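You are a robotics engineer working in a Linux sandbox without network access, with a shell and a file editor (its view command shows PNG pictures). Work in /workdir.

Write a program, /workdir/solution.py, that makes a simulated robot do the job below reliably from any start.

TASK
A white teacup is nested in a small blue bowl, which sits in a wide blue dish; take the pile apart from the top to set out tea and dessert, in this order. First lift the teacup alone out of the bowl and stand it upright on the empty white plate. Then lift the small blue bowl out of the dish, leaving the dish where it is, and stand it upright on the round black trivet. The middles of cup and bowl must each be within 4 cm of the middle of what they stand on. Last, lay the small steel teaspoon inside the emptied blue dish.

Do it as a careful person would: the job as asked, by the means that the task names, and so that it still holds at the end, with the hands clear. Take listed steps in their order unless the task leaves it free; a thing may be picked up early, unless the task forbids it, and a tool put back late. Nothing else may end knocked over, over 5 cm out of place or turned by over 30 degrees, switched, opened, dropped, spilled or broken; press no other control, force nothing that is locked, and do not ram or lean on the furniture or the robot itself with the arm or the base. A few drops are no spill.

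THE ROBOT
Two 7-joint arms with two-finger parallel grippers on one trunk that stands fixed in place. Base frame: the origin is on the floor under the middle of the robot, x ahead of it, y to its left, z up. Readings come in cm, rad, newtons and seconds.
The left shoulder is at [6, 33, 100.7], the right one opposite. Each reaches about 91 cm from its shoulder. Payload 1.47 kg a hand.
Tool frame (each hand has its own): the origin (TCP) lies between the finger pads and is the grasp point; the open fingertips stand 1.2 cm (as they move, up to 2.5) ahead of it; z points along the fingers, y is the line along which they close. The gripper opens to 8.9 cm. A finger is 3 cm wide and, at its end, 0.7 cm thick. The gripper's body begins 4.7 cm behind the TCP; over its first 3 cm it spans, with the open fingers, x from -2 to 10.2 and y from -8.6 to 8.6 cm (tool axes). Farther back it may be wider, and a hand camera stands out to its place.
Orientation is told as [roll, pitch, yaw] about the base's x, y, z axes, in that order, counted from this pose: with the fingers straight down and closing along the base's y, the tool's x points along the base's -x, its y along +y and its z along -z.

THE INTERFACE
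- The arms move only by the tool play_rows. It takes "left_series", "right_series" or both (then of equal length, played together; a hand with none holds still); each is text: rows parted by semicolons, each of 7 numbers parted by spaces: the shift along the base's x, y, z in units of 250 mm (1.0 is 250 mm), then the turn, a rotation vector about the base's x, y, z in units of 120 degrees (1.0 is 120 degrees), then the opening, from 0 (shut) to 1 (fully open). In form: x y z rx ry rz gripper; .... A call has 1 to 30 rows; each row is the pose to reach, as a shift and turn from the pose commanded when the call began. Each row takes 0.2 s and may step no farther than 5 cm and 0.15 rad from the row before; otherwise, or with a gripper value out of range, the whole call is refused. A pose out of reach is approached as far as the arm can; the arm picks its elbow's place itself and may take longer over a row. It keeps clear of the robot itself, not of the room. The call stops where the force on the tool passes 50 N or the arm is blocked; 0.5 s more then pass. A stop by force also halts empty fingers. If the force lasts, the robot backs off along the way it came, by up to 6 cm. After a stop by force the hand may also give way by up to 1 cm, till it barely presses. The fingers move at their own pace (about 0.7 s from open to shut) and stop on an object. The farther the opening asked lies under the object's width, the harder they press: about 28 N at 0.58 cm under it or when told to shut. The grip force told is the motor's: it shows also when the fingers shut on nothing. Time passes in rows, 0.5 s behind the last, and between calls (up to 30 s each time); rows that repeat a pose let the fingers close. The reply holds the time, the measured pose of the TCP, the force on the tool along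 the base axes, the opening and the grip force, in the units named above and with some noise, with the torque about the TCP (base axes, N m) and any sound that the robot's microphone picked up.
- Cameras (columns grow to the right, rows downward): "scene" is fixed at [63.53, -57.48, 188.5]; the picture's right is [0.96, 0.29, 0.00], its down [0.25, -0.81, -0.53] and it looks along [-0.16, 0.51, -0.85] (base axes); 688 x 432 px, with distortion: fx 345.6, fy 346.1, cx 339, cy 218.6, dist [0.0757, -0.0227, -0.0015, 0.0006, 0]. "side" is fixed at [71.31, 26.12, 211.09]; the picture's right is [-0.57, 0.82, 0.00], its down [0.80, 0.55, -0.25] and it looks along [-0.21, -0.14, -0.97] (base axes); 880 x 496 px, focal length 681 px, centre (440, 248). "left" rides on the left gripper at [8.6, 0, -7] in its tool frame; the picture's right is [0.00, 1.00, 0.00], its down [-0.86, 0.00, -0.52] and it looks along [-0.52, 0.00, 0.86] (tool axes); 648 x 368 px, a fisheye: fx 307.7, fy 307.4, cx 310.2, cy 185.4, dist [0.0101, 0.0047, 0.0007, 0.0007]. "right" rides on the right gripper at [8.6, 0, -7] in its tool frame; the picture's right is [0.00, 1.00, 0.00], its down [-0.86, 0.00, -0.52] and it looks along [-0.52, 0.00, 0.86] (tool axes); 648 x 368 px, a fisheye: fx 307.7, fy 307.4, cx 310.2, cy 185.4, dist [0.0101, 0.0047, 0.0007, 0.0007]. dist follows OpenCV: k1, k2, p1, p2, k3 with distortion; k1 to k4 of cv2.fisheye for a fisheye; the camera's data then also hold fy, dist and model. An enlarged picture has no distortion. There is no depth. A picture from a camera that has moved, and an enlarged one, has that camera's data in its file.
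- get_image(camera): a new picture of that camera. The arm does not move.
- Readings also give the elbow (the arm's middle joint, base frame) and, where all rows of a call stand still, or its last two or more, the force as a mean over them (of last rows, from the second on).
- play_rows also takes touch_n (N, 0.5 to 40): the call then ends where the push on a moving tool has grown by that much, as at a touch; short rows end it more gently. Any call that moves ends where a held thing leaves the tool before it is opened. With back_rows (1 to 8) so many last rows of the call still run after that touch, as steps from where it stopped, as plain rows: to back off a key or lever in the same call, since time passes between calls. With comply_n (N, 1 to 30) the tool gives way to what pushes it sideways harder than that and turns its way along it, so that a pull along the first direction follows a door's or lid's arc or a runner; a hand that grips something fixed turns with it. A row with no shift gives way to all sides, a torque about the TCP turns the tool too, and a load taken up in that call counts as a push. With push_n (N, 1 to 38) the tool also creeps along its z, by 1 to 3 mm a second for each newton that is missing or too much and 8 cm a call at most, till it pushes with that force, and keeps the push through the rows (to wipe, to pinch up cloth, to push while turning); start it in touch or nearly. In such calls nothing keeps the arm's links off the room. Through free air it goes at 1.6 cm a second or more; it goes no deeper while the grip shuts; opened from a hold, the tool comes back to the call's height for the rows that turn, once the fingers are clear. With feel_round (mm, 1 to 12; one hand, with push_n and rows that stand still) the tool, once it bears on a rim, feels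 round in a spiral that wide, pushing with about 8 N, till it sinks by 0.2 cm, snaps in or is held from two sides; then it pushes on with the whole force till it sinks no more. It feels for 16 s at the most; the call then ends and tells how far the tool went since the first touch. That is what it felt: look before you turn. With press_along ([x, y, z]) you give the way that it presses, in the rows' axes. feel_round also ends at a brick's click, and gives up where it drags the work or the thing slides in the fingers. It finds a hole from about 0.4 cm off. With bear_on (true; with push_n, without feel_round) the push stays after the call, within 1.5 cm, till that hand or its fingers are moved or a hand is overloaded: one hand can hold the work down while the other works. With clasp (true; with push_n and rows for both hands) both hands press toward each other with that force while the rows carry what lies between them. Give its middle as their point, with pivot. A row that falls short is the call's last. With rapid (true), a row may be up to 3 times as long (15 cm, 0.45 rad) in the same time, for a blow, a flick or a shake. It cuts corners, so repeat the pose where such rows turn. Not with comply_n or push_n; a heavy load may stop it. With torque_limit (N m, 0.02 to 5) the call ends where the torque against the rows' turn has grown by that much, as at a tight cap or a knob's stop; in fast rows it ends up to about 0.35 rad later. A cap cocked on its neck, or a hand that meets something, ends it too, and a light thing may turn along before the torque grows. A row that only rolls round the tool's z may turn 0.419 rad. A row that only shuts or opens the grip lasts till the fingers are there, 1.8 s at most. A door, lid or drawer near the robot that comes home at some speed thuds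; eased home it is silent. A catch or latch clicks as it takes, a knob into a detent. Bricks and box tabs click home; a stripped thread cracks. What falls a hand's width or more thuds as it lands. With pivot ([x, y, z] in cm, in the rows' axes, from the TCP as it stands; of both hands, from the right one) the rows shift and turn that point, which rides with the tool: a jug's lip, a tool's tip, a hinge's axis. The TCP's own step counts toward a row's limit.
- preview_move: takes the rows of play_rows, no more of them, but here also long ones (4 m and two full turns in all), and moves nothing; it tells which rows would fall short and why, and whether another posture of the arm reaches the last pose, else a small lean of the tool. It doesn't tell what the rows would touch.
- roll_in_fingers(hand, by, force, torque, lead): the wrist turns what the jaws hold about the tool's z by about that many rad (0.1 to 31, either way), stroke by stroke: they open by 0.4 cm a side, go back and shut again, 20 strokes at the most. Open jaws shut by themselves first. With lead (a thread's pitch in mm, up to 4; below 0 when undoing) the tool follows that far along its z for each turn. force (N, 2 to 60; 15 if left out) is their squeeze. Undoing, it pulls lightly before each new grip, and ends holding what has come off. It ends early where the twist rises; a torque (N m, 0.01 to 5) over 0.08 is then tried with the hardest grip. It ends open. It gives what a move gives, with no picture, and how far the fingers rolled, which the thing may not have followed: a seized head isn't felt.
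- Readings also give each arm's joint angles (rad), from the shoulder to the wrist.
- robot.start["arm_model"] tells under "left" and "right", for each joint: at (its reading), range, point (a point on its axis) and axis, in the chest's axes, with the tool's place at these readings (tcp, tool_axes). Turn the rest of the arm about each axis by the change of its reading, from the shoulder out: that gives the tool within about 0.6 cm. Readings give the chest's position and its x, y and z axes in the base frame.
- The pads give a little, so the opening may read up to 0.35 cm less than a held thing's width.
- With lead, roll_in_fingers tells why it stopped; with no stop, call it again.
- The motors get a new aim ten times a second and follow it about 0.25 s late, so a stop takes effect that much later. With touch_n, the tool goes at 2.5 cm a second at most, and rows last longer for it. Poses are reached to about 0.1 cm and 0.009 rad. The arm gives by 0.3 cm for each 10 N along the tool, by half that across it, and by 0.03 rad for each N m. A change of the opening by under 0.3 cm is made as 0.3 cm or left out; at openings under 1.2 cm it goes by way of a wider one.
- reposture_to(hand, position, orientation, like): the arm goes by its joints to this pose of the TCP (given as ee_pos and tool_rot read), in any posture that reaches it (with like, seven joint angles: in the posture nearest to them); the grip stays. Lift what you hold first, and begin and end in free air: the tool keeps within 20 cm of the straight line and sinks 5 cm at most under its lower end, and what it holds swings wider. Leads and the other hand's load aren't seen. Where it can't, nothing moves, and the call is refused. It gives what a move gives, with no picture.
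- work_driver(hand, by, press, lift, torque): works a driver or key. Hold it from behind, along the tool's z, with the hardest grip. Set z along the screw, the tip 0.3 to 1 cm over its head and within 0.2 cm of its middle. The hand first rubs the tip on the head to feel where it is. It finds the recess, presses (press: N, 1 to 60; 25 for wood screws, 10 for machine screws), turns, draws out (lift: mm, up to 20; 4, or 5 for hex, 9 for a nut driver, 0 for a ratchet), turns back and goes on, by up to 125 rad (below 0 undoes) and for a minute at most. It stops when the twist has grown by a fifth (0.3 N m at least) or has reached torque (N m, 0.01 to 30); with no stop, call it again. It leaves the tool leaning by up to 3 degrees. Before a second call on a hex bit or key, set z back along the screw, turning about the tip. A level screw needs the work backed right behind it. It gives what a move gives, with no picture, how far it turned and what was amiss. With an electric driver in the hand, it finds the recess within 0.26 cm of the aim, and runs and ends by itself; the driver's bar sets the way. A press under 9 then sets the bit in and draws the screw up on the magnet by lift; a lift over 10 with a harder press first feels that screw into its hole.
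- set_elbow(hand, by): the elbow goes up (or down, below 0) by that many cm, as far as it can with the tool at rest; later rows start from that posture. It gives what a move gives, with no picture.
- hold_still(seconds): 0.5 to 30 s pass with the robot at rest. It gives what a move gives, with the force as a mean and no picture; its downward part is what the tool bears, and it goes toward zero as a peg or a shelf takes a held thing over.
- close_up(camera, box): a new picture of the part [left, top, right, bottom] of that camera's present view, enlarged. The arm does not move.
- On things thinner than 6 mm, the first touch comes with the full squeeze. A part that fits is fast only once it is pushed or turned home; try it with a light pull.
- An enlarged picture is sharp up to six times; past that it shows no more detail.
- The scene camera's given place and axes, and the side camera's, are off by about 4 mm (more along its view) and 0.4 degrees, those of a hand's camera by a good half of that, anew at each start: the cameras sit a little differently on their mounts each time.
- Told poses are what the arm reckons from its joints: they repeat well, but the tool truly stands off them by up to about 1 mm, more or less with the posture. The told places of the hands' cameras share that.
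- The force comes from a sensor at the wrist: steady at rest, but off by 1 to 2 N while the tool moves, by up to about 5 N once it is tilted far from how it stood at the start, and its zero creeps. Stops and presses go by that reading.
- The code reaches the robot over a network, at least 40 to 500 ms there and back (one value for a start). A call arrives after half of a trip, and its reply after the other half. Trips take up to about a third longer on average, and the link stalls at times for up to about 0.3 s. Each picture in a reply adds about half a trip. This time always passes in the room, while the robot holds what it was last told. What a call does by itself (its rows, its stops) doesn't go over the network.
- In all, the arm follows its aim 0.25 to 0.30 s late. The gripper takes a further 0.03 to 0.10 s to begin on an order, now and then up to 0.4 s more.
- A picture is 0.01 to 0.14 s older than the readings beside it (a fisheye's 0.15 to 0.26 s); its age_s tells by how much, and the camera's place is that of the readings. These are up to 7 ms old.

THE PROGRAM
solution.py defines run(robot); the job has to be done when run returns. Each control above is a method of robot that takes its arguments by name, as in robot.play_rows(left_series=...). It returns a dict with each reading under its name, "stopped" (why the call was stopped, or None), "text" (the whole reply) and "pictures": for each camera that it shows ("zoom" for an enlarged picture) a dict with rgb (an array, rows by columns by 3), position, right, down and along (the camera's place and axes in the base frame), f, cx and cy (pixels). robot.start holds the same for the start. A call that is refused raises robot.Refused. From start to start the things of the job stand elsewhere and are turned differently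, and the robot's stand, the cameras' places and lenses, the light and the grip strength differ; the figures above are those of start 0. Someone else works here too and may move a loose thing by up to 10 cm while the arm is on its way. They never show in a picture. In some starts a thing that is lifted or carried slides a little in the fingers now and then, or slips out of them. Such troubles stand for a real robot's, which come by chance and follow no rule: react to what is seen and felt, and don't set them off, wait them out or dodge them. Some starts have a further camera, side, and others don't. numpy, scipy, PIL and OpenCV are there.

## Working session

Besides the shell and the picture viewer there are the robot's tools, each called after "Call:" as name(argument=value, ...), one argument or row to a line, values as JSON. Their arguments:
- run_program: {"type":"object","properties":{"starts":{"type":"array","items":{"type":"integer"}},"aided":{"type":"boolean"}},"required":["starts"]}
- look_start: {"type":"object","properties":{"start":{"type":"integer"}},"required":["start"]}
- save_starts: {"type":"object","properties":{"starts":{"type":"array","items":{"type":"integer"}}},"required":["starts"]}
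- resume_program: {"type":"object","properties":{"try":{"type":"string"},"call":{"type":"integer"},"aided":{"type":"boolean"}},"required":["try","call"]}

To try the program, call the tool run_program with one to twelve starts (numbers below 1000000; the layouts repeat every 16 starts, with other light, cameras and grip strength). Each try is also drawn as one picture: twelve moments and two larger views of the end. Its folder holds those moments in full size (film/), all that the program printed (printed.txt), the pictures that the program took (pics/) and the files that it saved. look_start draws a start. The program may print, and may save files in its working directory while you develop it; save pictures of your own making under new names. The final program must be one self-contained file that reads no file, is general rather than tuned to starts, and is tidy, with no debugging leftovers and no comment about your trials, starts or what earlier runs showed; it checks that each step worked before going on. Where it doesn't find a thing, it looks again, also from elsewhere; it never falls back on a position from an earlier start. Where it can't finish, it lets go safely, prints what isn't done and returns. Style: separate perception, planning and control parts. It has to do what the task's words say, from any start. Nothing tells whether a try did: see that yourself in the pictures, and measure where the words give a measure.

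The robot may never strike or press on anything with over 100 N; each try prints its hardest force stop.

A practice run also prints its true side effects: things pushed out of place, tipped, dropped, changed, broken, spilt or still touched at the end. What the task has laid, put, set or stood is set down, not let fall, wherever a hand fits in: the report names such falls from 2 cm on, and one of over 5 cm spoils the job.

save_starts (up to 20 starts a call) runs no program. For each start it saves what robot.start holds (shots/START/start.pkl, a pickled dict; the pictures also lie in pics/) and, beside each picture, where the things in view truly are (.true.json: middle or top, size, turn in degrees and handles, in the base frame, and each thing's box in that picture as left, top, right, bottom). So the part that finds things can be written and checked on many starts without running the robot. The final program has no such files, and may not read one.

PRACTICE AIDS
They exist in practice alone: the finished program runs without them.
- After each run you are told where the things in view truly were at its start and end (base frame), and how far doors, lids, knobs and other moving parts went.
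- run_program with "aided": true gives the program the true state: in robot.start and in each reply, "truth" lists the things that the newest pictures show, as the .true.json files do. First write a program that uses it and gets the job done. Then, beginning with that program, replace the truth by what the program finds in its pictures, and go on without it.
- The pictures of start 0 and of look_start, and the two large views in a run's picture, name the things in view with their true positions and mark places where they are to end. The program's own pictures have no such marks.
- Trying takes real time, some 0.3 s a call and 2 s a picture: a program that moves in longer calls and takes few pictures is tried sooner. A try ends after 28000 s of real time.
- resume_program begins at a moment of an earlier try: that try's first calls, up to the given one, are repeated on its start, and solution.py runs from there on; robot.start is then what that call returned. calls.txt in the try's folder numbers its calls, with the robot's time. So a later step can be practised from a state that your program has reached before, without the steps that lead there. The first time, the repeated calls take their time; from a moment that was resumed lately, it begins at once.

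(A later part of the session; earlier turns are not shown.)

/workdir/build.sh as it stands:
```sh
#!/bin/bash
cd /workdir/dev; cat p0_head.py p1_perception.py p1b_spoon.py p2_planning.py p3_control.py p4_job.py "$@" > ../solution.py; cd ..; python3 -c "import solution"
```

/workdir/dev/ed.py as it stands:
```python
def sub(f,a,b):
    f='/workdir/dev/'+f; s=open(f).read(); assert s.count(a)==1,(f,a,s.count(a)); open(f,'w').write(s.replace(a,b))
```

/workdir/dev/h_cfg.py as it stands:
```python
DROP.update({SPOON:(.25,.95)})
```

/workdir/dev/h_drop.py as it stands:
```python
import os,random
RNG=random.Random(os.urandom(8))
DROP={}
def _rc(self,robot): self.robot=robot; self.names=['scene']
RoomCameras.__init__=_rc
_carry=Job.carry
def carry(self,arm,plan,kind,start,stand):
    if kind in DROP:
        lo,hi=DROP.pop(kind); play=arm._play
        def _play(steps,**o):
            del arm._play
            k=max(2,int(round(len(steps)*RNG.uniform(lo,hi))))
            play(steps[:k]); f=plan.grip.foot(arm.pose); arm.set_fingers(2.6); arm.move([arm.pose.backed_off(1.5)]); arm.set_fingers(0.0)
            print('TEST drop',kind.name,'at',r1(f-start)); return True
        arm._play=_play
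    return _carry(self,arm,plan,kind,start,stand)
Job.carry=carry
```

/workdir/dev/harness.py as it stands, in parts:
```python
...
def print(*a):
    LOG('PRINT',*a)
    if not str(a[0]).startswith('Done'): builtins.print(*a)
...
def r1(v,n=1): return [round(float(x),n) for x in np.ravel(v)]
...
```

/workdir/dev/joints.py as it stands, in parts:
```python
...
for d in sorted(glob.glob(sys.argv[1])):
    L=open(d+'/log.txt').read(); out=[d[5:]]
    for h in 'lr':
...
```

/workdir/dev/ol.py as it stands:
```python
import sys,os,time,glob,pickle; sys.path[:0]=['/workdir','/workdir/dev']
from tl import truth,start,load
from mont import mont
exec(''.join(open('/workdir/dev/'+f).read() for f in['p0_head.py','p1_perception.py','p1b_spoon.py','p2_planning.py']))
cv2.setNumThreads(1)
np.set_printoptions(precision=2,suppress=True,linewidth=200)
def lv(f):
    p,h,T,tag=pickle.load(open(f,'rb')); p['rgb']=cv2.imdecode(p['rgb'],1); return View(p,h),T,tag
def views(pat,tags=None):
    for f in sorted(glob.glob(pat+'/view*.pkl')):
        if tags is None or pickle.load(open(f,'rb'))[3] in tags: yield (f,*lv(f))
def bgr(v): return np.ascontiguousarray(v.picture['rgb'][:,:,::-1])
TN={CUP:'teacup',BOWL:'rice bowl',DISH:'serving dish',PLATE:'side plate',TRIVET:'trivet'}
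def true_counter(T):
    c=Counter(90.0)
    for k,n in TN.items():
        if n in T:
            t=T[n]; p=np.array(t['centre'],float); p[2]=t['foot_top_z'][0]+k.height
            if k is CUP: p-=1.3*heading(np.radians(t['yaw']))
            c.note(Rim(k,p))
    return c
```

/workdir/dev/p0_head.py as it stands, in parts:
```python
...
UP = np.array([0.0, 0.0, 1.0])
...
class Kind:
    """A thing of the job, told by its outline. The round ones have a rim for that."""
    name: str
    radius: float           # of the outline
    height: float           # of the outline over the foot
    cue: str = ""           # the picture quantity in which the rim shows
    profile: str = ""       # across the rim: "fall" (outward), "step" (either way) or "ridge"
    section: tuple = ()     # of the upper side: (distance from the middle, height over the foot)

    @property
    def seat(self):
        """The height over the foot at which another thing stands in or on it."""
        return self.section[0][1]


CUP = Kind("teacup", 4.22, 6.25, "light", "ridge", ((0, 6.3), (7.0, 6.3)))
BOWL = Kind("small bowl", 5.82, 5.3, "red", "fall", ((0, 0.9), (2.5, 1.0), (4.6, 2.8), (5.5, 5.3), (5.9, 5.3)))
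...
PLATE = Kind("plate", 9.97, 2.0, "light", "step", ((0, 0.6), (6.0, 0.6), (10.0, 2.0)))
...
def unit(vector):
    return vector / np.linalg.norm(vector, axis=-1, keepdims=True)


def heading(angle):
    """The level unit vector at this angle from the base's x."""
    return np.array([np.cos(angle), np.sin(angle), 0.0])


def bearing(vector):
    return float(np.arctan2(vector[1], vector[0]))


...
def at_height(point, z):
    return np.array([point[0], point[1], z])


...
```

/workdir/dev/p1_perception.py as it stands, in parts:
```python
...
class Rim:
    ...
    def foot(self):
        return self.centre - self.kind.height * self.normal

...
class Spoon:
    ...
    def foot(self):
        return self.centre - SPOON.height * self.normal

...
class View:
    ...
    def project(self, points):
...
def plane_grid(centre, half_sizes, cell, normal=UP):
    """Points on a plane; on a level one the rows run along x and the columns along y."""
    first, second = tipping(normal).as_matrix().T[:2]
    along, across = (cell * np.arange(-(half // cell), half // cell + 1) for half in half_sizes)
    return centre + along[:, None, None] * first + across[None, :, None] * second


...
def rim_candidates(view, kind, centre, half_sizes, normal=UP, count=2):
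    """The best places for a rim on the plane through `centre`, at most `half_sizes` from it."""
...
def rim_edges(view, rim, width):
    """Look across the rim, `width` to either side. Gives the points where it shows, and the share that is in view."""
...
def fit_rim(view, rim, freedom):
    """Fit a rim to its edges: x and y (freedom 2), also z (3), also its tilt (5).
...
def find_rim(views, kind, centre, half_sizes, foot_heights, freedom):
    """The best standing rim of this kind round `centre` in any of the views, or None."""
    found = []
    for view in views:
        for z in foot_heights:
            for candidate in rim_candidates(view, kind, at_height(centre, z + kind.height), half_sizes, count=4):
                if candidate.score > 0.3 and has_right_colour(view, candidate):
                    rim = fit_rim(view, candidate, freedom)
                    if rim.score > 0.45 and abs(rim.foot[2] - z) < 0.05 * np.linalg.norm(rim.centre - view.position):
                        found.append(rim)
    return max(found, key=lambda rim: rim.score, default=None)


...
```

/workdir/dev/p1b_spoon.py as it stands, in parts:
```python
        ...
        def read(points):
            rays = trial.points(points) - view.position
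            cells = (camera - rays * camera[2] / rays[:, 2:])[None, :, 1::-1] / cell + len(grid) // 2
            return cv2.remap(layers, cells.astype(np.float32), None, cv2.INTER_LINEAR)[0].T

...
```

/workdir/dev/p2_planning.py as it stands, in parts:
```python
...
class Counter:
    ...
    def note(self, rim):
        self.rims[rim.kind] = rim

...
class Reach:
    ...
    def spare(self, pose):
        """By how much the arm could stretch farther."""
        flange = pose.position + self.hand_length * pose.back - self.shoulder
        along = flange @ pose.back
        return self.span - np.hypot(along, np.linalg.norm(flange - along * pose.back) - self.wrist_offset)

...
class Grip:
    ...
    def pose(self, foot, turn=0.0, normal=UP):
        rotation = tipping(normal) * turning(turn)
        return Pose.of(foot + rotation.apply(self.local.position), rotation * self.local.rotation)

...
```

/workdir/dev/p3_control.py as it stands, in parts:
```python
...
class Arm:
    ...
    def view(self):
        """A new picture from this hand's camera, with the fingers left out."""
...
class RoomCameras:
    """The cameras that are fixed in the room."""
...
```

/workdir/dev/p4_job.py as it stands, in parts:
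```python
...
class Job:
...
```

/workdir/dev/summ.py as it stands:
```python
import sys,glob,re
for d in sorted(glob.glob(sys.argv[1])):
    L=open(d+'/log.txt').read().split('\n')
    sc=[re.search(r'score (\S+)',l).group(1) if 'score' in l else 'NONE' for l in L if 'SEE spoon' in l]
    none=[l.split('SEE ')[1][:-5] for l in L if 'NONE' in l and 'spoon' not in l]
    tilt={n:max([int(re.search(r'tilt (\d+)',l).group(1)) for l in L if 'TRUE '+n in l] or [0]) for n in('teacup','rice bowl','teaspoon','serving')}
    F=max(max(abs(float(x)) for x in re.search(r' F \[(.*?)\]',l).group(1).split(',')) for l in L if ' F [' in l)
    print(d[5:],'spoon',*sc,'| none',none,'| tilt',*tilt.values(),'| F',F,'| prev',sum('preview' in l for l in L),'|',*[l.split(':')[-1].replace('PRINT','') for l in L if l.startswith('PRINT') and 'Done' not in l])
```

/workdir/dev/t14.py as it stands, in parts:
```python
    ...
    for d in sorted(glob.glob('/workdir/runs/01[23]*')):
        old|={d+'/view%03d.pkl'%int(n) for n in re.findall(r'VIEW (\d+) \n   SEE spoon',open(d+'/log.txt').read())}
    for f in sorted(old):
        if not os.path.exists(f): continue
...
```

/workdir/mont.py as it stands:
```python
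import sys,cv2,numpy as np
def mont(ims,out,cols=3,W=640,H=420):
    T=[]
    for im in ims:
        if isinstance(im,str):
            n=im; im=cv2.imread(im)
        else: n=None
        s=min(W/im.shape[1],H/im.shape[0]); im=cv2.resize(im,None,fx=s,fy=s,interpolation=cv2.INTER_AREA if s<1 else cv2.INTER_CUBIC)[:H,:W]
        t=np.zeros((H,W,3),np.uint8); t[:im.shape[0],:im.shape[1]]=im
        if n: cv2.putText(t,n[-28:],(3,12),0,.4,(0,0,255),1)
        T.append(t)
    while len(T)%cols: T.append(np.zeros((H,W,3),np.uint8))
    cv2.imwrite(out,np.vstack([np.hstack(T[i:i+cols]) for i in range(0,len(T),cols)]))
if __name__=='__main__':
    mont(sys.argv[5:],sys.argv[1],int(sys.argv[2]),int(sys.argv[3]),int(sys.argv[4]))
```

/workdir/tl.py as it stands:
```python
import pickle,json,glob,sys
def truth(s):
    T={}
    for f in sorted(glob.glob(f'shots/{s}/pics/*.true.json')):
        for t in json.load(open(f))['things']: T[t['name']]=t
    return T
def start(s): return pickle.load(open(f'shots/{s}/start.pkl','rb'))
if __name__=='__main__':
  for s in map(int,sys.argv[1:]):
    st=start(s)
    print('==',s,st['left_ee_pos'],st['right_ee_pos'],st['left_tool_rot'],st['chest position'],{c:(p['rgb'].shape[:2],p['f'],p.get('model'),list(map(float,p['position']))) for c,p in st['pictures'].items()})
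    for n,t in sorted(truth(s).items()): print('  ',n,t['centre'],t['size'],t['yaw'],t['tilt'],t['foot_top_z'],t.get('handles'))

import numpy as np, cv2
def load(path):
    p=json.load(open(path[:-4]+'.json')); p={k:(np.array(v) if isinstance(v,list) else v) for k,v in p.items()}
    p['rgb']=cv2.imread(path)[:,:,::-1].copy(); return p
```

Call:
run_program(
  starts=[60,61,62,63,64,65,66,67],
  aided=true,
)

```text
start 60: the program ran to its end; ended at 127 s after 78 calls; force stops 0; side effects: teaspoon was let fall 5 cm into its place; picture: runs/019_start60/film.png
truly, at the start (base frame, cm): teacup middle [59.0, 4.9, 95.1], turned -90.0 degrees; side plate middle [57.2, 36.0, 91.0], turned -62.0 degrees; rice bowl middle [59.0, 4.9, 93.3], turned -90.0 degrees; trivet middle [56.5, -19.5, 90.9], turned -75.0 degrees; teaspoon middle [53.8, -50.1, 90.7], turned 59.0 degrees; serving dish middle [59.0, 5.0, 92.2], turned -90.0 degrees
truly, at the end (base frame, cm): teacup middle [57.4, 34.9, 93.7], turned -91.0 degrees; side plate middle [57.2, 36.0, 91.0], turned -62.0 degrees; rice bowl middle [56.6, -19.8, 94.5], turned -72.0 degrees; trivet middle [56.5, -19.5, 90.9], turned -75.0 degrees; teaspoon middle [58.5, 3.4, 92.8], turned 56.0 degrees; serving dish middle [59.0, 5.0, 92.2], turned -90.0 degrees
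truly, parts that move: left burner knob turns from 0 (shut) to 170 (open) degrees: 0 at the start, 0 to 0 on the way, 0 at the end; middle burner knob turns from 0 (shut) to 170 (open) degrees: 0 at the start, 0 to 0 on the way, 0 at the end; kitchen scale tare button slides from 0 (shut) to 2 (open) mm: -0 at the start, -0 to -0 on the way, -0 at the end; right burner knob turns from 0 (shut) to 170 (open) degrees: 0 at the start, 0 to 0 on the way, 0 at the end; left pan cupboard door turns from 0 (shut) to 108 (open) degrees: 0 at the start, 0 to 0 on the way, 0 at the end
TEST drop teaspoon at [5.3, 54.2, 6.6]
Setback (lay the teaspoon in the dish): it slipped out of the fingers

start 61: the program ran to its end; ended at 152 s after 101 calls; force stops 0; side effects: none; picture: runs/019_start61/film.png
truly, at the start (base frame, cm): teacup middle [64.0, 9.9, 95.1], turned -90.0 degrees; side plate middle [64.8, 49.8, 91.0], turned -125.0 degrees; rice bowl middle [64.0, 9.9, 93.3], turned -90.0 degrees; trivet middle [59.2, -15.1, 90.9], turned 163.0 degrees; teaspoon middle [58.6, -44.2, 90.7], turned -102.0 degrees; serving dish middle [64.0, 10.0, 92.2], turned -90.0 degrees
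truly, at the end (base frame, cm): teacup middle [65.2, 48.8, 93.7], turned -88.0 degrees; side plate middle [64.8, 49.8, 91.0], turned -125.0 degrees; rice bowl middle [59.1, -15.2, 94.5], turned -91.0 degrees; trivet middle [59.2, -15.1, 90.9], turned 163.0 degrees; teaspoon middle [64.9, 11.2, 92.8], turned -129.0 degrees; serving dish middle [64.0, 10.0, 92.2], turned -90.0 degrees
truly, parts that move: left burner knob turns from 0 (shut) to 170 (open) degrees: 0 at the start, 0 to 0 on the way, 0 at the end; middle burner knob turns from 0 (shut) to 170 (open) degrees: 0 at the start, 0 to 0 on the way, 0 at the end; kitchen scale tare button slides from 0 (shut) to 2 (open) mm: -0 at the start, -0 to -0 on the way, -0 at the end; right burner knob turns from 0 (shut) to 170 (open) degrees: 0 at the start, 0 to 0 on the way, 0 at the end; left pan cupboard door turns from 0 (shut) to 108 (open) degrees: 0 at the start, 0 to 0 on the way, 0 at the end
TEST drop teaspoon at [4.0, 39.6, 9.8]
Setback (lay the teaspoon in the dish): it slipped out of the fingers

start 62: the program ran to its end; ended at 173 s after 112 calls; force stops 0; side effects: none; picture: runs/019_start62/film.png
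truly, at the start (base frame, cm): teacup middle [59.0, 14.9, 95.1], turned -90.0 degrees; side plate middle [54.4, 62.5, 91.0], turned 8.0 degrees; rice bowl middle [59.0, 14.9, 93.3], turned -90.0 degrees; trivet middle [59.2, -8.4, 90.9], turned -91.0 degrees; teaspoon middle [57.8, -30.8, 90.7], turned -74.0 degrees; serving dish middle [59.0, 15.0, 92.2], turned -90.0 degrees
truly, at the end (base frame, cm): teacup middle [54.1, 60.9, 93.7], turned -88.0 degrees; side plate middle [54.4, 62.5, 91.0], turned 8.0 degrees; rice bowl middle [59.0, -8.6, 94.5], turned -90.0 degrees; trivet middle [59.2, -8.4, 90.9], turned -91.0 degrees; teaspoon middle [58.9, 14.9, 93.1], turned 15.0 degrees; serving dish middle [59.0, 15.0, 92.2], turned -90.0 degrees
truly, parts that move: left burner knob turns from 0 (shut) to 170 (open) degrees: 0 at the start, 0 to 0 on the way, 0 at the end; middle burner knob turns from 0 (shut) to 170 (open) degrees: 0 at the start, 0 to 0 on the way, 0 at the end; kitchen scale tare button slides from 0 (shut) to 2 (open) mm: -0 at the start, -0 to -0 on the way, -0 at the end; right burner knob turns from 0 (shut) to 170 (open) degrees: 0 at the start, 0 to 0 on the way, 0 at the end
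Setback (lay the teaspoon in the dish): it is no longer under the hand
TEST drop teaspoon at [-8.5, 40.8, 7.2]
Setback (lay the teaspoon in the dish): it slipped out of the fingers

start 63: the program ran to its end; ended at 190 s after 138 calls; force stops 0; side effects: none; picture: runs/019_start63/film.png
truly, at the start (base frame, cm): teacup middle [64.0, 9.9, 95.1], turned -90.0 degrees; side plate middle [62.3, 45.9, 91.0], turned -150.0 degrees; rice bowl middle [64.0, 9.9, 93.3], turned -90.0 degrees; trivet middle [61.6, -20.8, 90.9], turned -14.0 degrees; teaspoon middle [69.0, -42.7, 90.7], turned 177.0 degrees; serving dish middle [64.0, 10.0, 92.2], turned -90.0 degrees
truly, at the end (base frame, cm): teacup middle [62.4, 45.3, 93.7], turned -94.0 degrees; side plate middle [62.3, 45.9, 91.0], turned -150.0 degrees; rice bowl middle [61.9, -20.2, 94.5], turned -100.0 degrees; trivet middle [61.6, -20.8, 90.9], turned -14.0 degrees; teaspoon middle [63.6, 10.4, 93.2], turned -148.0 degrees; serving dish middle [63.0, 11.1, 92.2], turned -85.0 degrees
truly, parts that move: left burner knob turns from 0 (shut) to 170 (open) degrees: 0 at the start, 0 to 0 on the way, 0 at the end; middle burner knob turns from 0 (shut) to 170 (open) degrees: 0 at the start, 0 to 0 on the way, 0 at the end; kitchen scale tare button slides from 0 (shut) to 2 (open) mm: -0 at the start, -0 to -0 on the way, -0 at the end; right burner knob turns from 0 (shut) to 170 (open) degrees: 0 at the start, 0 to 0 on the way, 0 at the end; left pan cupboard door turns from 0 (shut) to 108 (open) degrees: 0 at the start, 0 to 0 on the way, 0 at the end; store cupboard door turns from 0 (shut) to 108 (open) degrees: 0 at the start, 0 to 0 on the way, 0 at the end
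TEST drop teaspoon at [-3.9, 39.1, 6.9]
Setback (lay the teaspoon in the dish): it slipped out of the fingers
Setback (lay the teaspoon in the dish): the fingers did not get hold of it
Setback (lay the teaspoon in the dish): the fingers did not get hold of it

start 64: the program ran to its end; ended at 172 s after 94 calls; force stops 0; side effects: none; picture: runs/019_start64/film.png
truly, at the start (base frame, cm): teacup middle [54.0, 9.9, 95.1], turned -90.0 degrees; side plate middle [53.8, 51.0, 91.0], turned -48.0 degrees; rice bowl middle [54.0, 9.9, 93.3], turned -90.0 degrees; trivet middle [55.0, -18.9, 90.9], turned -27.0 degrees; teaspoon middle [61.7, -38.1, 90.7], turned -44.0 degrees; serving dish middle [54.0, 10.0, 92.2], turned -90.0 degrees
truly, at the end (base frame, cm): teacup middle [53.7, 50.1, 93.7], turned -91.0 degrees; side plate middle [53.8, 51.0, 91.0], turned -48.0 degrees; rice bowl middle [54.8, -19.4, 94.5], turned -90.0 degrees; trivet middle [55.0, -18.9, 90.9], turned -27.0 degrees; teaspoon middle [53.7, 10.3, 93.1], turned -36.0 degrees; serving dish middle [54.0, 10.0, 92.2], turned -90.0 degrees
truly, parts that move: left burner knob turns from 0 (shut) to 170 (open) degrees: 0 at the start, 0 to 0 on the way, 0 at the end; middle burner knob turns from 0 (shut) to 170 (open) degrees: 0 at the start, 0 to 0 on the way, 0 at the end; kitchen scale tare button slides from 0 (shut) to 2 (open) mm: -0 at the start, -0 to -0 on the way, -0 at the end; right burner knob turns from 0 (shut) to 170 (open) degrees: 0 at the start, 0 to 0 on the way, 0 at the end
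TEST drop teaspoon at [-2.5, 15.6, 9.6]
Setback (lay the teaspoon in the dish): it slipped out of the fingers

start 65: the program ran to its end; ended at 140 s after 93 calls; force stops 0; side effects: none; picture: runs/019_start65/film.png
truly, at the start (base frame, cm): teacup middle [64.0, 14.9, 95.1], turned -90.0 degrees; side plate middle [64.2, 59.6, 91.0], turned -30.0 degrees; rice bowl middle [64.0, 14.9, 93.3], turned -90.0 degrees; trivet middle [60.7, -9.3, 90.9], turned -81.0 degrees; teaspoon middle [68.1, -43.7, 90.7], turned -121.0 degrees; serving dish middle [64.0, 15.0, 92.2], turned -90.0 degrees
truly, at the end (base frame, cm): teacup middle [64.9, 58.8, 93.7], turned -95.0 degrees; side plate middle [64.2, 59.6, 91.0], turned -30.0 degrees; rice bowl middle [61.2, -9.7, 94.5], turned -96.0 degrees; trivet middle [60.7, -9.3, 90.9], turned -81.0 degrees; teaspoon middle [64.1, 15.0, 93.0], turned -149.0 degrees; serving dish middle [64.0, 15.0, 92.2], turned -90.0 degrees
truly, parts that move: left burner knob turns from 0 (shut) to 170 (open) degrees: 0 at the start, 0 to 0 on the way, 0 at the end; middle burner knob turns from 0 (shut) to 170 (open) degrees: 0 at the start, 0 to 0 on the way, 0 at the end; kitchen scale tare button slides from 0 (shut) to 2 (open) mm: -0 at the start, -0 to -0 on the way, -0 at the end; right burner knob turns from 0 (shut) to 170 (open) degrees: 0 at the start, 0 to 0 on the way, 0 at the end
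TEST drop teaspoon at [-0.3, 4.0, 4.5]
Setback (lay the teaspoon in the dish): it slipped out of the fingers

start 66: the program ran to its end; ended at 142 s after 102 calls; force stops 0; side effects: none; picture: runs/019_start66/film.png
truly, at the start (base frame, cm): teacup middle [59.0, 4.9, 95.1], turned -90.0 degrees; side plate middle [56.8, 53.9, 91.0], turned 53.0 degrees; rice bowl middle [59.0, 4.9, 93.3], turned -90.0 degrees; trivet middle [60.6, -21.6, 90.9], turned -177.0 degrees; teaspoon middle [56.7, -38.6, 90.7], turned -33.0 degrees; serving dish middle [59.0, 5.0, 92.2], turned -90.0 degrees
truly, at the end (base frame, cm): teacup middle [56.9, 52.4, 93.7], turned -83.0 degrees; side plate middle [56.8, 53.9, 91.0], turned 53.0 degrees; rice bowl middle [59.8, -22.2, 94.5], turned -83.0 degrees; trivet middle [60.6, -21.6, 90.9], turned -177.0 degrees; teaspoon middle [58.8, 5.1, 92.9], turned 1.0 degrees; serving dish middle [58.6, 5.7, 92.2], turned -86.0 degrees
truly, parts that move: left burner knob turns from 0 (shut) to 170 (open) degrees: 0 at the start, 0 to 0 on the way, 0 at the end; middle burner knob turns from 0 (shut) to 170 (open) degrees: 0 at the start, 0 to 0 on the way, 0 at the end; kitchen scale tare button slides from 0 (shut) to 2 (open) mm: -0 at the start, -0 to -0 on the way, -0 at the end; right burner knob turns from 0 (shut) to 170 (open) degrees: 0 at the start, 0 to 0 on the way, 0 at the end; left pan cupboard door turns from 0 (shut) to 108 (open) degrees: 0 at the start, 0 to 0 on the way, 0 at the end; store cupboard door turns from 0 (shut) to 108 (open) degrees: 0 at the start, 0 to 0 on the way, 0 at the end
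TEST drop teaspoon at [1.5, 26.3, 9.9]
Setback (lay the teaspoon in the dish): it slipped out of the fingers

start 67: the program ran to its end; ended at 158 s after 100 calls; force stops 0; side effects: none; picture: runs/019_start67/film.png
truly, at the start (base frame, cm): teacup middle [59.0, 14.9, 95.1], turned -90.0 degrees; side plate middle [52.7, 44.7, 91.0], turned -178.0 degrees; rice bowl middle [59.0, 14.9, 93.3], turned -90.0 degrees; trivet middle [61.1, -10.5, 90.9], turned -97.0 degrees; teaspoon middle [60.6, -30.2, 90.7], turned 15.0 degrees; serving dish middle [59.0, 15.0, 92.2], turned -90.0 degrees
truly, at the end (base frame, cm): teacup middle [53.0, 44.2, 93.7], turned -92.0 degrees; side plate middle [52.7, 44.7, 91.0], turned -178.0 degrees; rice bowl middle [61.6, -10.0, 94.5], turned -89.0 degrees; trivet middle [61.1, -10.5, 90.9], turned -97.0 degrees; teaspoon middle [58.3, 14.5, 93.0], turned 22.0 degrees; serving dish middle [59.0, 15.0, 92.2], turned -90.0 degrees
truly, parts that move: left burner knob turns from 0 (shut) to 170 (open) degrees: 0 at the start, 0 to 0 on the way, 0 at the end; middle burner knob turns from 0 (shut) to 170 (open) degrees: 0 at the start, 0 to 0 on the way, 0 at the end; kitchen scale tare button slides from 0 (shut) to 2 (open) mm: -0 at the start, -0 to -0 on the way, -0 at the end; right burner knob turns from 0 (shut) to 170 (open) degrees: 0 at the start, 0 to 0 on the way, 0 at the end; left pan cupboard door turns from 0 (shut) to 108 (open) degrees: 0 at the start, 0 to 0 on the way, 0 at the end
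TEST drop teaspoon at [-0.7, 23.2, 9.8]
Setback (lay the teaspoon in the dish): it slipped out of the fingers
```

```bash
cd /workdir && echo 'DROP.update({CUP:(.1,.3),BOWL:(.12,.35)})' > dev/h_cfg.py && ./build.sh harness.py h_drop.py h_cfg.py; python3 dev/summ.py 'runs/019*' | cut -c1-130
```

```text
019_start60 spoon 0.82 0.82 | none [] | tilt 1 0 18 0 | F 1.8 | prev 0 |  TEST drop teaspoon at [5.3, 54.2, 6.6]  it slipped out o
019_start61 spoon 0.79 0.82 0.43 0.39 | none [] | tilt 1 0 17 0 | F 1.6 | prev 0 |  TEST drop teaspoon at [4.0, 39.6, 9.8]  it sli
019_start62 spoon 0.80 NONE 0.43 0.41 0.85 0.77 | none [] | tilt 4 3 19 0 | F 1.6 | prev 0 |  it is no longer under the hand  TEST
019_start63 spoon 0.50 0.69 0.52 0.56 0.78 0.65 0.76 0.64 | none ['room plate', 'hand dish', 'hand dish', 'hand dish'] | tilt 1 1 
019_start64 spoon 0.73 0.59 0.48 0.53 | none [] | tilt 2 1 43 0 | F 2.3 | prev 0 |  TEST drop teaspoon at [-2.5, 15.6, 9.6]  it sl
019_start65 spoon 0.78 0.72 0.63 0.65 | none ['hand dish'] | tilt 2 1 16 0 | F 2.8 | prev 0 |  TEST drop teaspoon at [-0.3, 4.0, 4
019_start66 spoon 0.73 0.77 0.69 0.69 | none ['hand trivet', 'hand trivet', 'hand trivet', 'hand dish', 'hand dish'] | tilt 3 2 17
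019_start67 spoon 0.77 0.73 NONE 0.53 0.50 | none [] | tilt 2 0 17 0 | F 1.7 | prev 0 |  TEST drop teaspoon at [-0.7, 23.2, 9.8]  
```

Call:
run_program(
  starts=[68,69,70,71,75],
  aided=true,
)

```text
start 68: the program ran to its end; ended at 191 s after 109 calls; force stops 0; side effects: none; picture: runs/020_start68/film.png
truly, at the start (base frame, cm): teacup middle [54.0, 9.9, 95.1], turned -90.0 degrees; side plate middle [54.8, 53.2, 91.0], turned -164.0 degrees; rice bowl middle [54.0, 9.9, 93.3], turned -90.0 degrees; trivet middle [49.8, -25.5, 90.9], turned 1.0 degrees; teaspoon middle [59.9, -42.7, 90.7], turned -42.0 degrees; serving dish middle [54.0, 10.0, 92.2], turned -90.0 degrees
truly, at the end (base frame, cm): teacup middle [55.1, 52.9, 93.7], turned -83.0 degrees; side plate middle [54.8, 53.2, 91.0], turned -164.0 degrees; rice bowl middle [50.7, -24.9, 94.5], turned -86.0 degrees; trivet middle [49.8, -25.5, 90.9], turned 1.0 degrees; teaspoon middle [53.9, 10.0, 93.1], turned -20.0 degrees; serving dish middle [54.0, 10.0, 92.2], turned -90.0 degrees
truly, parts that move: left burner knob turns from 0 (shut) to 170 (open) degrees: 0 at the start, 0 to 0 on the way, 0 at the end; middle burner knob turns from 0 (shut) to 170 (open) degrees: 0 at the start, 0 to 0 on the way, 0 at the end; kitchen scale tare button slides from 0 (shut) to 2 (open) mm: -0 at the start, -0 to -0 on the way, -0 at the end; right burner knob turns from 0 (shut) to 170 (open) degrees: 0 at the start, 0 to 0 on the way, 0 at the end; left pan cupboard door turns from 0 (shut) to 108 (open) degrees: 0 at the start, 0 to 0 on the way, 0 at the end
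TEST drop teacup at [0.1, 1.8, 6.4]
Setback (stand the teacup on the plate): it slipped out of the fingers
TEST drop small bowl at [-0.0, 0.0, 5.8]
Setback (stand the small bowl on the trivet): it slipped out of the fingers

start 69: the program ran to its end; ended at 116 s after 101 calls; force stops 0; side effects: teacup tipped; picture: runs/020_start69/film.png
truly, at the start (base frame, cm): teacup middle [59.0, 9.9, 95.1], turned -90.0 degrees; side plate middle [55.1, 50.6, 91.0], turned -14.0 degrees; rice bowl middle [59.0, 9.9, 93.3], turned -90.0 degrees; trivet middle [52.9, -16.5, 90.9], turned -9.0 degrees; teaspoon middle [50.4, -42.3, 90.7], turned 159.0 degrees; serving dish middle [59.0, 10.0, 92.2], turned -90.0 degrees
truly, at the end (base frame, cm): teacup middle [59.1, 9.9, 95.5], turned -117.0 degrees; side plate middle [55.1, 50.6, 91.0], turned -14.0 degrees; rice bowl middle [58.8, 9.3, 93.3], turned -104.0 degrees; trivet middle [52.9, -16.5, 90.9], turned -9.0 degrees; teaspoon middle [50.4, -42.3, 90.7], turned 159.0 degrees; serving dish middle [59.0, 10.0, 92.2], turned -90.0 degrees
truly, parts that move: left burner knob turns from 0 (shut) to 170 (open) degrees: 0 at the start, 0 to 0 on the way, 0 at the end; middle burner knob turns from 0 (shut) to 170 (open) degrees: 0 at the start, 0 to 0 on the way, 0 at the end; right burner knob turns from 0 (shut) to 170 (open) degrees: 0 at the start, 0 to 0 on the way, 0 at the end; kitchen scale tare button slides from 0 (shut) to 2 (open) mm: -0 at the start, -0 to -0 on the way, -0 at the end
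TEST drop teacup at [-0.2, 2.6, 6.4]
Setback (stand the teacup on the plate): it slipped out of the fingers
Setback (stand the teacup on the plate): the left arm fell short of a pose
Setback (stand the teacup on the plate): it is no longer under the hand
Setback (stand the teacup on the plate): no arm reaches both it and its place
Setback (stand the teacup on the plate): no arm reaches both it and its place
Setback (stand the teacup on the plate): it is no longer under the hand
Setback (stand the teacup on the plate): no arm reaches both it and its place
Setback (stand the teacup on the plate): no arm reaches both it and its place
Not done: stand the teacup on the plate
Not done: stand the small bowl on the trivet
Not done: lay the teaspoon in the dish

start 70: the program ran to its end; ended at 203 s after 118 calls; force stops 0; side effects: none; picture: runs/020_start70/film.png
truly, at the start (base frame, cm): teacup middle [54.0, 4.9, 95.1], turned -90.0 degrees; side plate middle [51.7, 33.8, 91.0], turned -108.0 degrees; rice bowl middle [54.0, 4.9, 93.3], turned -90.0 degrees; trivet middle [49.3, -20.6, 90.9], turned -178.0 degrees; teaspoon middle [52.1, -39.3, 90.7], turned 128.0 degrees; serving dish middle [54.0, 5.0, 92.2], turned -90.0 degrees
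truly, at the end (base frame, cm): teacup middle [51.7, 32.6, 93.7], turned -101.0 degrees; side plate middle [51.7, 33.8, 91.0], turned -108.0 degrees; rice bowl middle [49.4, -20.5, 94.5], turned -102.0 degrees; trivet middle [49.3, -20.6, 90.9], turned -178.0 degrees; teaspoon middle [53.6, 5.0, 93.1], turned 112.0 degrees; serving dish middle [54.0, 5.0, 92.2], turned -90.0 degrees
truly, parts that move: left burner knob turns from 0 (shut) to 170 (open) degrees: 0 at the start, 0 to 0 on the way, 0 at the end; middle burner knob turns from 0 (shut) to 170 (open) degrees: 0 at the start, 0 to 0 on the way, 0 at the end; kitchen scale tare button slides from 0 (shut) to 2 (open) mm: -0 at the start, -0 to -0 on the way, -0 at the end; right burner knob turns from 0 (shut) to 170 (open) degrees: 0 at the start, 0 to 0 on the way, 0 at the end; left pan cupboard door turns from 0 (shut) to 108 (open) degrees: 0 at the start, 0 to 0 on the way, 0 at the end
TEST drop teacup at [-0.1, -0.0, 6.4]
Setback (stand the teacup on the plate): it slipped out of the fingers
TEST drop small bowl at [0.0, -0.1, 5.7]
Setback (stand the small bowl on the trivet): it slipped out of the fingers
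Setback (lay the teaspoon in the dish): it is no longer under the hand

start 71: the program ran to its end; ended at 172 s after 113 calls; force stops 0; side effects: none; picture: runs/020_start71/film.png
truly, at the start (base frame, cm): teacup middle [54.0, 9.9, 95.1], turned -90.0 degrees; side plate middle [54.0, 56.3, 91.0], turned -90.0 degrees; rice bowl middle [54.0, 9.9, 93.3], turned -90.0 degrees; trivet middle [50.1, -22.4, 90.9], turned -68.0 degrees; teaspoon middle [56.8, -46.8, 90.7], turned 94.0 degrees; serving dish middle [54.0, 10.0, 92.2], turned -90.0 degrees; left burner knob middle [72.7, -13.0, 91.7], turned to 0.0 degrees (shut 0.0, open 170.0)
truly, at the end (base frame, cm): teacup middle [54.0, 55.1, 93.7], turned -88.0 degrees; side plate middle [54.0, 56.3, 91.0], turned -90.0 degrees; rice bowl middle [49.4, -23.0, 94.5], turned -107.0 degrees; trivet middle [50.1, -22.4, 90.9], turned -68.0 degrees; teaspoon middle [54.1, 10.2, 93.0], turned 91.0 degrees; serving dish middle [54.0, 10.0, 92.2], turned -90.0 degrees
truly, parts that move: left burner knob turns from 0 (shut) to 170 (open) degrees: 0 at the start, 0 to 0 on the way, 0 at the end; middle burner knob turns from 0 (shut) to 170 (open) degrees: 0 at the start, 0 to 0 on the way, 0 at the end; kitchen scale tare button slides from 0 (shut) to 2 (open) mm: -0 at the start, -0 to -0 on the way, -0 at the end; right burner knob turns from 0 (shut) to 170 (open) degrees: 0 at the start, 0 to 0 on the way, 0 at the end
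TEST drop teacup at [-0.1, 0.0, 5.7]
Setback (stand the teacup on the plate): it slipped out of the fingers
TEST drop small bowl at [-0.7, -4.9, 6.2]
Setback (stand the small bowl on the trivet): it slipped out of the fingers

start 75: the program ran to its end; ended at 202 s after 128 calls; force stops 0; side effects: teacup tipped; picture: runs/020_start75/film.png
truly, at the start (base frame, cm): teacup middle [64.0, 9.9, 95.1], turned -90.0 degrees; side plate middle [63.5, 45.7, 91.0], turned 153.0 degrees; rice bowl middle [64.0, 9.9, 93.3], turned -90.0 degrees; trivet middle [62.4, -17.3, 90.9], turned -93.0 degrees; teaspoon middle [56.7, -49.0, 90.7], turned 28.0 degrees; serving dish middle [64.0, 10.0, 92.2], turned -90.0 degrees
truly, at the end (base frame, cm): teacup middle [64.8, 9.1, 95.5], turned -74.0 degrees; side plate middle [63.5, 45.7, 91.0], turned 153.0 degrees; rice bowl middle [65.0, 8.5, 93.3], turned -100.0 degrees; trivet middle [62.4, -17.3, 90.9], turned -93.0 degrees; teaspoon middle [56.7, -49.0, 90.7], turned 28.0 degrees; serving dish middle [64.0, 10.0, 92.2], turned -90.0 degrees
truly, parts that move: left burner knob turns from 0 (shut) to 170 (open) degrees: 0 at the start, 0 to 0 on the way, 0 at the end; middle burner knob turns from 0 (shut) to 170 (open) degrees: 0 at the start, 0 to 0 on the way, 0 at the end; right burner knob turns from 0 (shut) to 170 (open) degrees: 0 at the start, 0 to 0 on the way, 0 at the end
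TEST drop teacup at [-0.2, 3.6, 6.4]
Setback (stand the teacup on the plate): it slipped out of the fingers
Setback (stand the teacup on the plate): the fingers did not get hold of it
Setback (stand the teacup on the plate): it is no longer under the hand
Setback (stand the teacup on the plate): it is no longer under the hand
Setback (stand the teacup on the plate): no arm reaches both it and its place
Setback (stand the teacup on the plate): it is no longer under the hand
Setback (stand the teacup on the plate): it is no longer under the hand
Setback (stand the teacup on the plate): a finger met the rim
Not done: stand the teacup on the plate
Not done: stand the small bowl on the trivet
Not done: lay the teaspoon in the dish
```

```bash
cd /workdir && for s in 69 75; do echo == $s; sed -n '/TEST drop/,$p' runs/020_start$s/log.txt | grep -E "TRUE teacup|SEE hand teacup|PLAN|PRINT|HANDLE" | sed -E 's/Setback \([^)]*\)//; s/cpu.*//; s/  +/ /g' | cut -c1-120 | head -22; done; cd dev; python3 - <<'E'
from ol import *
import re
ims=[]
for s in(69,75):
    d=f'/workdir/runs/020_start{s}'; L=open(d+'/log.txt').read(); n=int(re.findall(r'VIEW (\d+) \n   SEE hand teacup',L[L.index('TEST drop'):])[0])
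    ims.append(bgr(lv(d+f'/view{n:03d}.pkl')[0]))
mont(ims,'/workdir/pics/m5.png',2,560,318)
E
```

```text
== 69
PRINT TEST drop teacup at [-0.2, 2.6, 6.4]
PRINT : it slipped out of the fingers
 SEE hand teacup dof 5 [60.6, 8.4, 92.6] score 0.57 tilt 13 dist 21 err [0.87, -2.62, 4.1] 
 HANDLE 177 true -120.0
 PLAN left at [1.7, -3.5, 6.0] lean 10 yaw -154 turn 0 cost 0.00 
 SEE hand teacup dof 5 [58.7, 11.5, 91.9] score 0.54 tilt 27 dist 16 err [-1.01, 0.51, 3.48] 
PRINT : the left arm fell short of a pose
 SEE hand teacup dof 5 [59.3, 7.7, 89.9] score 0.49 tilt 20 dist 24 err [-0.48, -3.35, 1.48] 
 HANDLE -3 true -120.0
 PLAN left at [-1.1, -3.8, 6.0] lean 10 yaw 163 turn 0 cost 1.16 
 SEE hand teacup NONE
PRINT : it is no longer under the hand
 TRUE teacup [59.1, 9.9, 95.5] yaw -117.0 tilt 39 [88.6, 102.3]
 SEE hand teacup NONE
 SEE hand teacup NONE
 SEE hand teacup NONE
 SEE hand teacup NONE
 SEE hand teacup NONE
 SEE hand teacup NONE
 SEE hand teacup NONE
 SEE hand teacup dof 5 [83.8, 26.9, 89.4] score 0.59 tilt 8 dist 40 err [24.08, 15.85, 0.72] 
 HANDLE -51 true -117.0
== 75
PRINT TEST drop teacup at [-0.2, 3.6, 6.4]
PRINT : it slipped out of the fingers
 SEE hand teacup NONE
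 SEE hand teacup NONE
 SEE hand teacup NONE
 SEE hand teacup NONE
 SEE hand teacup dof 5 [65.8, 9.5, 92.0] score 0.65 tilt 18 dist 30 err [1.94, -1.38, 2.78] 
 HANDLE -108 true -94.0
 PLAN left at [-2.7, 2.9, 6.0] lean 10 yaw 43 turn 40 cost 0.58 
 TRUE teacup [64.4, 9.4, 95.6] yaw -91.0 tilt 51 [89.2, 101.9]
 SEE hand teacup dof 5 [61.2, 7.9, 91.9] score 0.74 tilt 0 dist 13 err [-3.24, -2.75, 2.65] 
 SEE hand teacup dof 5 [60.0, 8.5, 91.7] score 0.55 tilt 13 dist 16 err [-4.43, -2.24, 2.49] 
 TRUE teacup [65.0, 9.1, 95.6] yaw -89.0 tilt 50 [89.2, 101.9]
PRINT : the fingers did not get hold of it
 SEE hand teacup NONE
 SEE hand teacup dof 5 [65.3, 8.1, 91.6] score 0.53 tilt 10 dist 23 err [0.33, -2.3, 2.3] 
 HANDLE 87 true -89.0
 PLAN left at [-3.9, 0.3, 6.0] lean 10 yaw 86 turn 0 cost 0.07 
 TRUE teacup [64.8, 9.0, 95.7] yaw -76.0 tilt 52 [88.5, 102.9]
 SEE hand teacup dof 5 [67.0, 11.8, 89.7] score 0.64 tilt 27 dist 18 err [2.49, 1.49, 1.17] 
 TRUE teacup [65.2, 9.0, 95.7] yaw -76.0 tilt 50 [88.4, 102.9]
 SEE hand teacup dof 5 [64.5, 5.3, 91.0] score 0.76 tilt 1 dist 10 err [-0.43, -5.01, 2.52] 
```

View /workdir/pics/m5.png

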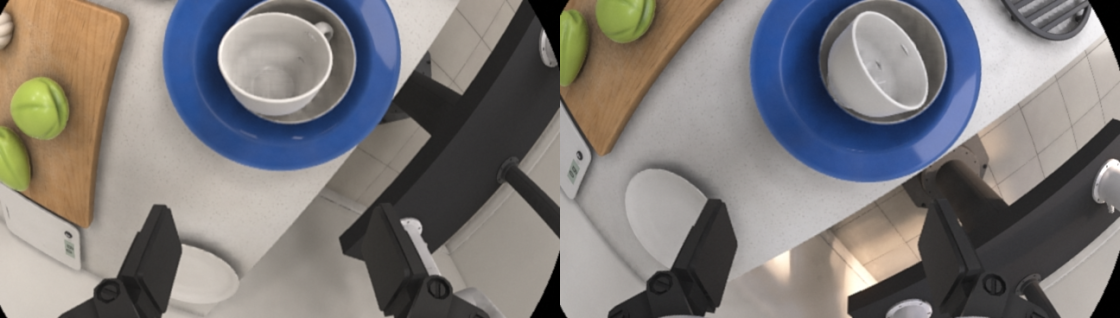

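```bash
cd /workdir/dev && export OMP_NUM_THREADS=1 && cat > sc.py <<'E'
import re,glob,sys,collections,numpy as np
np.set_printoptions(precision=2,suppress=True,linewidth=200)
D=collections.defaultdict(list)
for pat in sys.argv[1:]:
  for f in glob.glob('/workdir/runs/'+pat+'/log.txt'):
    for c,k,s,d,e in re.findall(r'SEE (\w+) (.*?) dof .*score (\S+) tilt \d+ dist (\d+) err (\[.*?\])',open(f).read()):
        e=eval(e); D[c,k,'near' if int(d)<19 else 'far'].append((float(s),np.hypot(*e[:2])))
for k in sorted(D): a=np.array(D[k]); print(*k,len(a),'lowest',np.sort(a[:,0])[:5],'median %.2f'%np.median(a[:,0]),'worst err',np.sort(a[:,1])[-2:])
E
python3 sc.py '01[12389]*'
cat > t18.py <<'E'
from ol import *
import re
def find_rim2(view,kind,centre,half,fhs,normals):
    found=[]
    for z,n in product(fhs,normals):
        found+=rim_candidates(view,kind,at_height(centre,z+kind.height),half,n,count=1)
    found=sorted(found,key=lambda r:-r.score)[:12]
    return max((fit_rim(view,fit_rim(view,c,5),5) for c in found),key=lambda r:r.score),found[0].score
N=[np.cos(t)*UP+np.sin(t)*heading(a) for t in np.radians((20,35,48)) for a in np.linspace(0,2*np.pi,12,endpoint=False)]
for s in(69,75):
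    d=f'/workdir/runs/020_start{s}'; L=open(d+'/log.txt').read(); k=0
    for n in re.findall(r'VIEW (\d+) \n   SEE hand teacup',L[L.index('TEST drop'):]):
        v,T,_=lv(d+f'/view{int(n):03d}.pkl'); c=np.array(T['teacup']['centre']); b=np.array(T['rice bowl']['centre'])
        if np.linalg.norm(v.position-c)>34 or unit(c-v.position)@v.axes[2]<.85: continue
        t0=time.process_time(); r,cs=find_rim2(v,CUP,b+[0,3,0],(8,8),90+np.array([-1.3,-.5,.3,1.1,1.9,2.7]),N)
        print(s,n,'dist %.0f cand %.2f score %.2f tilt %.0f true %d'%(np.linalg.norm(v.position-c),cs,r.score,np.degrees(r.tilt),T['teacup']['tilt']),r.centre,'az %.0f cpu %.1f'%(np.degrees(bearing(r.normal)),time.process_time()-t0)); k+=1
        if k==8: break
E
python3 t18.py
```

```text
hand dish far 135 lowest [0.52 0.53 0.55 0.56 0.59] median 0.98 worst err [0.65 0.75]
hand dish near 72 lowest [0.46 0.46 0.46 0.47 0.49] median 0.74 worst err [0.58 0.69]
hand plate far 61 lowest [0.74 0.75 0.75 0.78 0.78] median 0.93 worst err [0.56 0.58]
hand plate near 101 lowest [0.51 0.58 0.6  0.6  0.6 ] median 0.71 worst err [0.63 0.65]
hand small bowl far 128 lowest [0.51 0.53 0.53 0.54 0.56] median 0.96 worst err [0.65 0.73]
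hand small bowl near 55 lowest [0.79 0.83 0.83 0.84 0.87] median 1.00 worst err [0.52 0.75]
hand teacup far 105 lowest [0.93 0.97 0.97 0.98 0.99] median 1.00 worst err [0.97 1.08]
hand teacup near 55 lowest [0.89 0.92 0.92 0.92 0.92] median 0.98 worst err [0.9  0.93]
hand trivet far 77 lowest [0.48 0.53 0.57 0.58 0.59] median 0.76 worst err [0.5  0.61]
hand trivet near 80 lowest [0.46 0.49 0.5  0.5  0.5 ] median 0.65 worst err [0.62 0.65]
room dish far 124 lowest [0.51 0.53 0.57 0.66 0.75] median 1.00 worst err [2.94 2.94]
room plate far 155 lowest [0.52 0.52 0.53 0.55 0.63] median 1.00 worst err [3.26 3.61]
room trivet far 163 lowest [0.53 0.53 0.54 0.56 0.61] median 0.98 worst err [2.16 2.42]
69 6 dist 24 cand 0.92 score 1.00 tilt 27 true 44 [60.13  9.42 98.39] az 111 cpu 2.3
69 8 dist 19 cand 0.79 score 0.81 tilt 51 true 44 [61.17  9.01 99.15] az 53 cpu 2.3
69 9 dist 25 cand 0.80 score 0.54 tilt 35 true 44 [60.78  9.51 99.28] az 17 cpu 2.4
69 11 dist 16 cand 0.79 score 0.99 tilt 47 true 44 [60.54  8.5  98.2 ] az -60 cpu 2.2
69 12 dist 25 cand 0.88 score 1.00 tilt 27 true 39 [60.24  9.48 98.56] az 55 cpu 2.3
69 13 dist 24 cand 0.77 score 0.98 tilt 41 true 39 [60.41  8.81 98.54] az -65 cpu 2.7
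69 15 dist 33 cand 0.84 score 1.00 tilt 39 true 39 [60.52  9.03 98.02] az -66 cpu 2.5
75 6 dist 24 cand 0.75 score 0.83 tilt 14 true 51 [ 64.56   9.49 101.81] az 72 cpu 2.5
75 7 dist 24 cand 0.81 score 0.69 tilt 71 true 51 [ 60.68   7.85 103.21] az 127 cpu 2.5
75 10 dist 32 cand 0.89 score 1.00 tilt 42 true 51 [63.61  8.36 98.23] az 169 cpu 2.4
75 12 dist 17 cand 0.49 score 0.74 tilt 0 true 51 [61.16  7.94 98.16] az -146 cpu 2.5
75 13 dist 20 cand 0.65 score 0.67 tilt 44 true 51 [ 59.98   8.48 101.87] az -96 cpu 2.3
75 14 dist 26 cand 0.76 score 0.68 tilt 53 true 50 [ 62.4    7.37 100.81] az -106 cpu 2.6
75 15 dist 24 cand 0.92 score 1.00 tilt 37 true 50 [65.22  8.35 98.46] az 111 cpu 2.4
75 17 dist 17 cand 0.80 score 0.93 tilt 24 true 52 [64.02  8.37 98.72] az 146 cpu 2.3
```

```bash
cd /workdir/dev && export OMP_NUM_THREADS=1 && python3 - <<'E'
from ol import *
import re
R=[]
for f in glob.glob('/workdir/runs/01[12389]*/log.txt'):
    for n,s in re.findall(r'VIEW (\d+) .*\n   SEE hand small bowl dof 5 .*score (\S+)',open(f).read()): R.append((float(s),f[:-7]+'view%03d.pkl'%int(n)))
R.sort(); ims=[]; print([r[0] for r in R[:30]])
for s,f in R[:4]:
    v,T,_=lv(f); b=true_counter(T).rims[BOWL]; r=fit_rim(v,fit_rim(v,b,3),5); e,_=rim_edges(v,r,.5); print(s,f[14:],r.score)
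    g=plane_grid(r.centre,(8,8),.055); im=cv2.remap(bgr(v),v.project(g).astype(np.float32),None,1)
    for p in e: cv2.circle(im,tuple(int(x) for x in ((p-r.centre)[1::-1]/.055+len(g)//2)),1,(0,0,255),-1)
    ims.append(im)
mont(ims,'/workdir/pics/m6.png',4,291,291)
E
```

```text
[0.62, 0.63, 0.64, 0.65, 0.66, 0.68, 0.68, 0.68, 0.68, 0.69, 0.7, 0.7, 0.7, 0.7, 0.7, 0.71, 0.72, 0.72, 0.74, 0.74, 0.76, 0.78, 0.79, 0.79, 0.82, 0.82, 0.82, 0.83, 0.83, 0.84]
0.62 013_start47/view015.pkl 0.625
0.63 013_start45/view015.pkl 0.6333333333333333
0.64 018_start58/view017.pkl 0.6416666666666667
0.65 013_start44/view014.pkl 0.65
```

View /workdir/pics/m6.png

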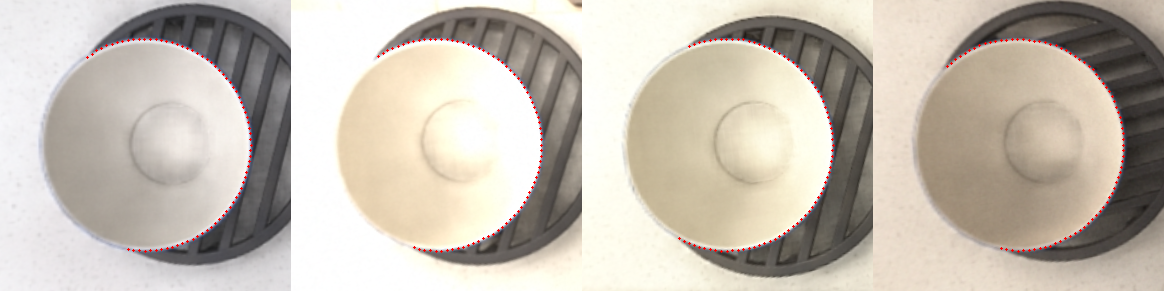

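```bash
cd /workdir/dev && python3 - <<'E'
from ed import sub
sub('p0_head.py','''    section: tuple = ()     # of the upper side: (distance from the middle, height over the foot)
''','''    section: tuple = ()     # of the upper side: (distance from the middle, height over the foot)
    evidence: float = 0.45  # the share of the rim that has to show
''')
sub('p0_head.py','((0, 6.3), (7.0, 6.3)))','((0, 6.3), (7.0, 6.3)), evidence=0.78)')
sub('p1_perception.py','''                    if rim.score > 0.45 and abs(rim.foot[2] - z) < 0.05 * np.linalg.norm(rim.centre - view.position):
''','''                    distance = np.linalg.norm(rim.centre - view.position)
                    if rim.score > kind.evidence and abs(rim.foot[2] - z) < 0.05 * distance:
''')
E
cat > h_move.py <<'E'
import os,random
RNG=random.Random(os.urandom(8)); MOVED=set()
def _rc(self,robot): self.robot=robot; self.names=['scene']
RoomCameras.__init__=_rc
_deliver=Job.deliver
def deliver(self,plan,kind,start,stand):
    if stand not in MOVED:
        MOVED.add(stand); r=self.counter.rims[stand]; arm=self.arms.by_hand[plan.hand]
        for _ in range(99):
            d=RNG.uniform(6,10)*heading(RNG.uniform(0,6.28))
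            if not(stand is PLATE and d[1]>0) and arm.reach.spare(plan.grip.pose(r.centre+d+6*UP,plan.turn))>1.5: break
        self.counter.note(replace(r,centre=r.centre+d)); print('TEST shift',stand.name,r1(d))
    return _deliver(self,plan,kind,start,stand)
Job.deliver=deliver
E
cd ..; ./build.sh harness.py h_move.py
```

```text
(no output)
```

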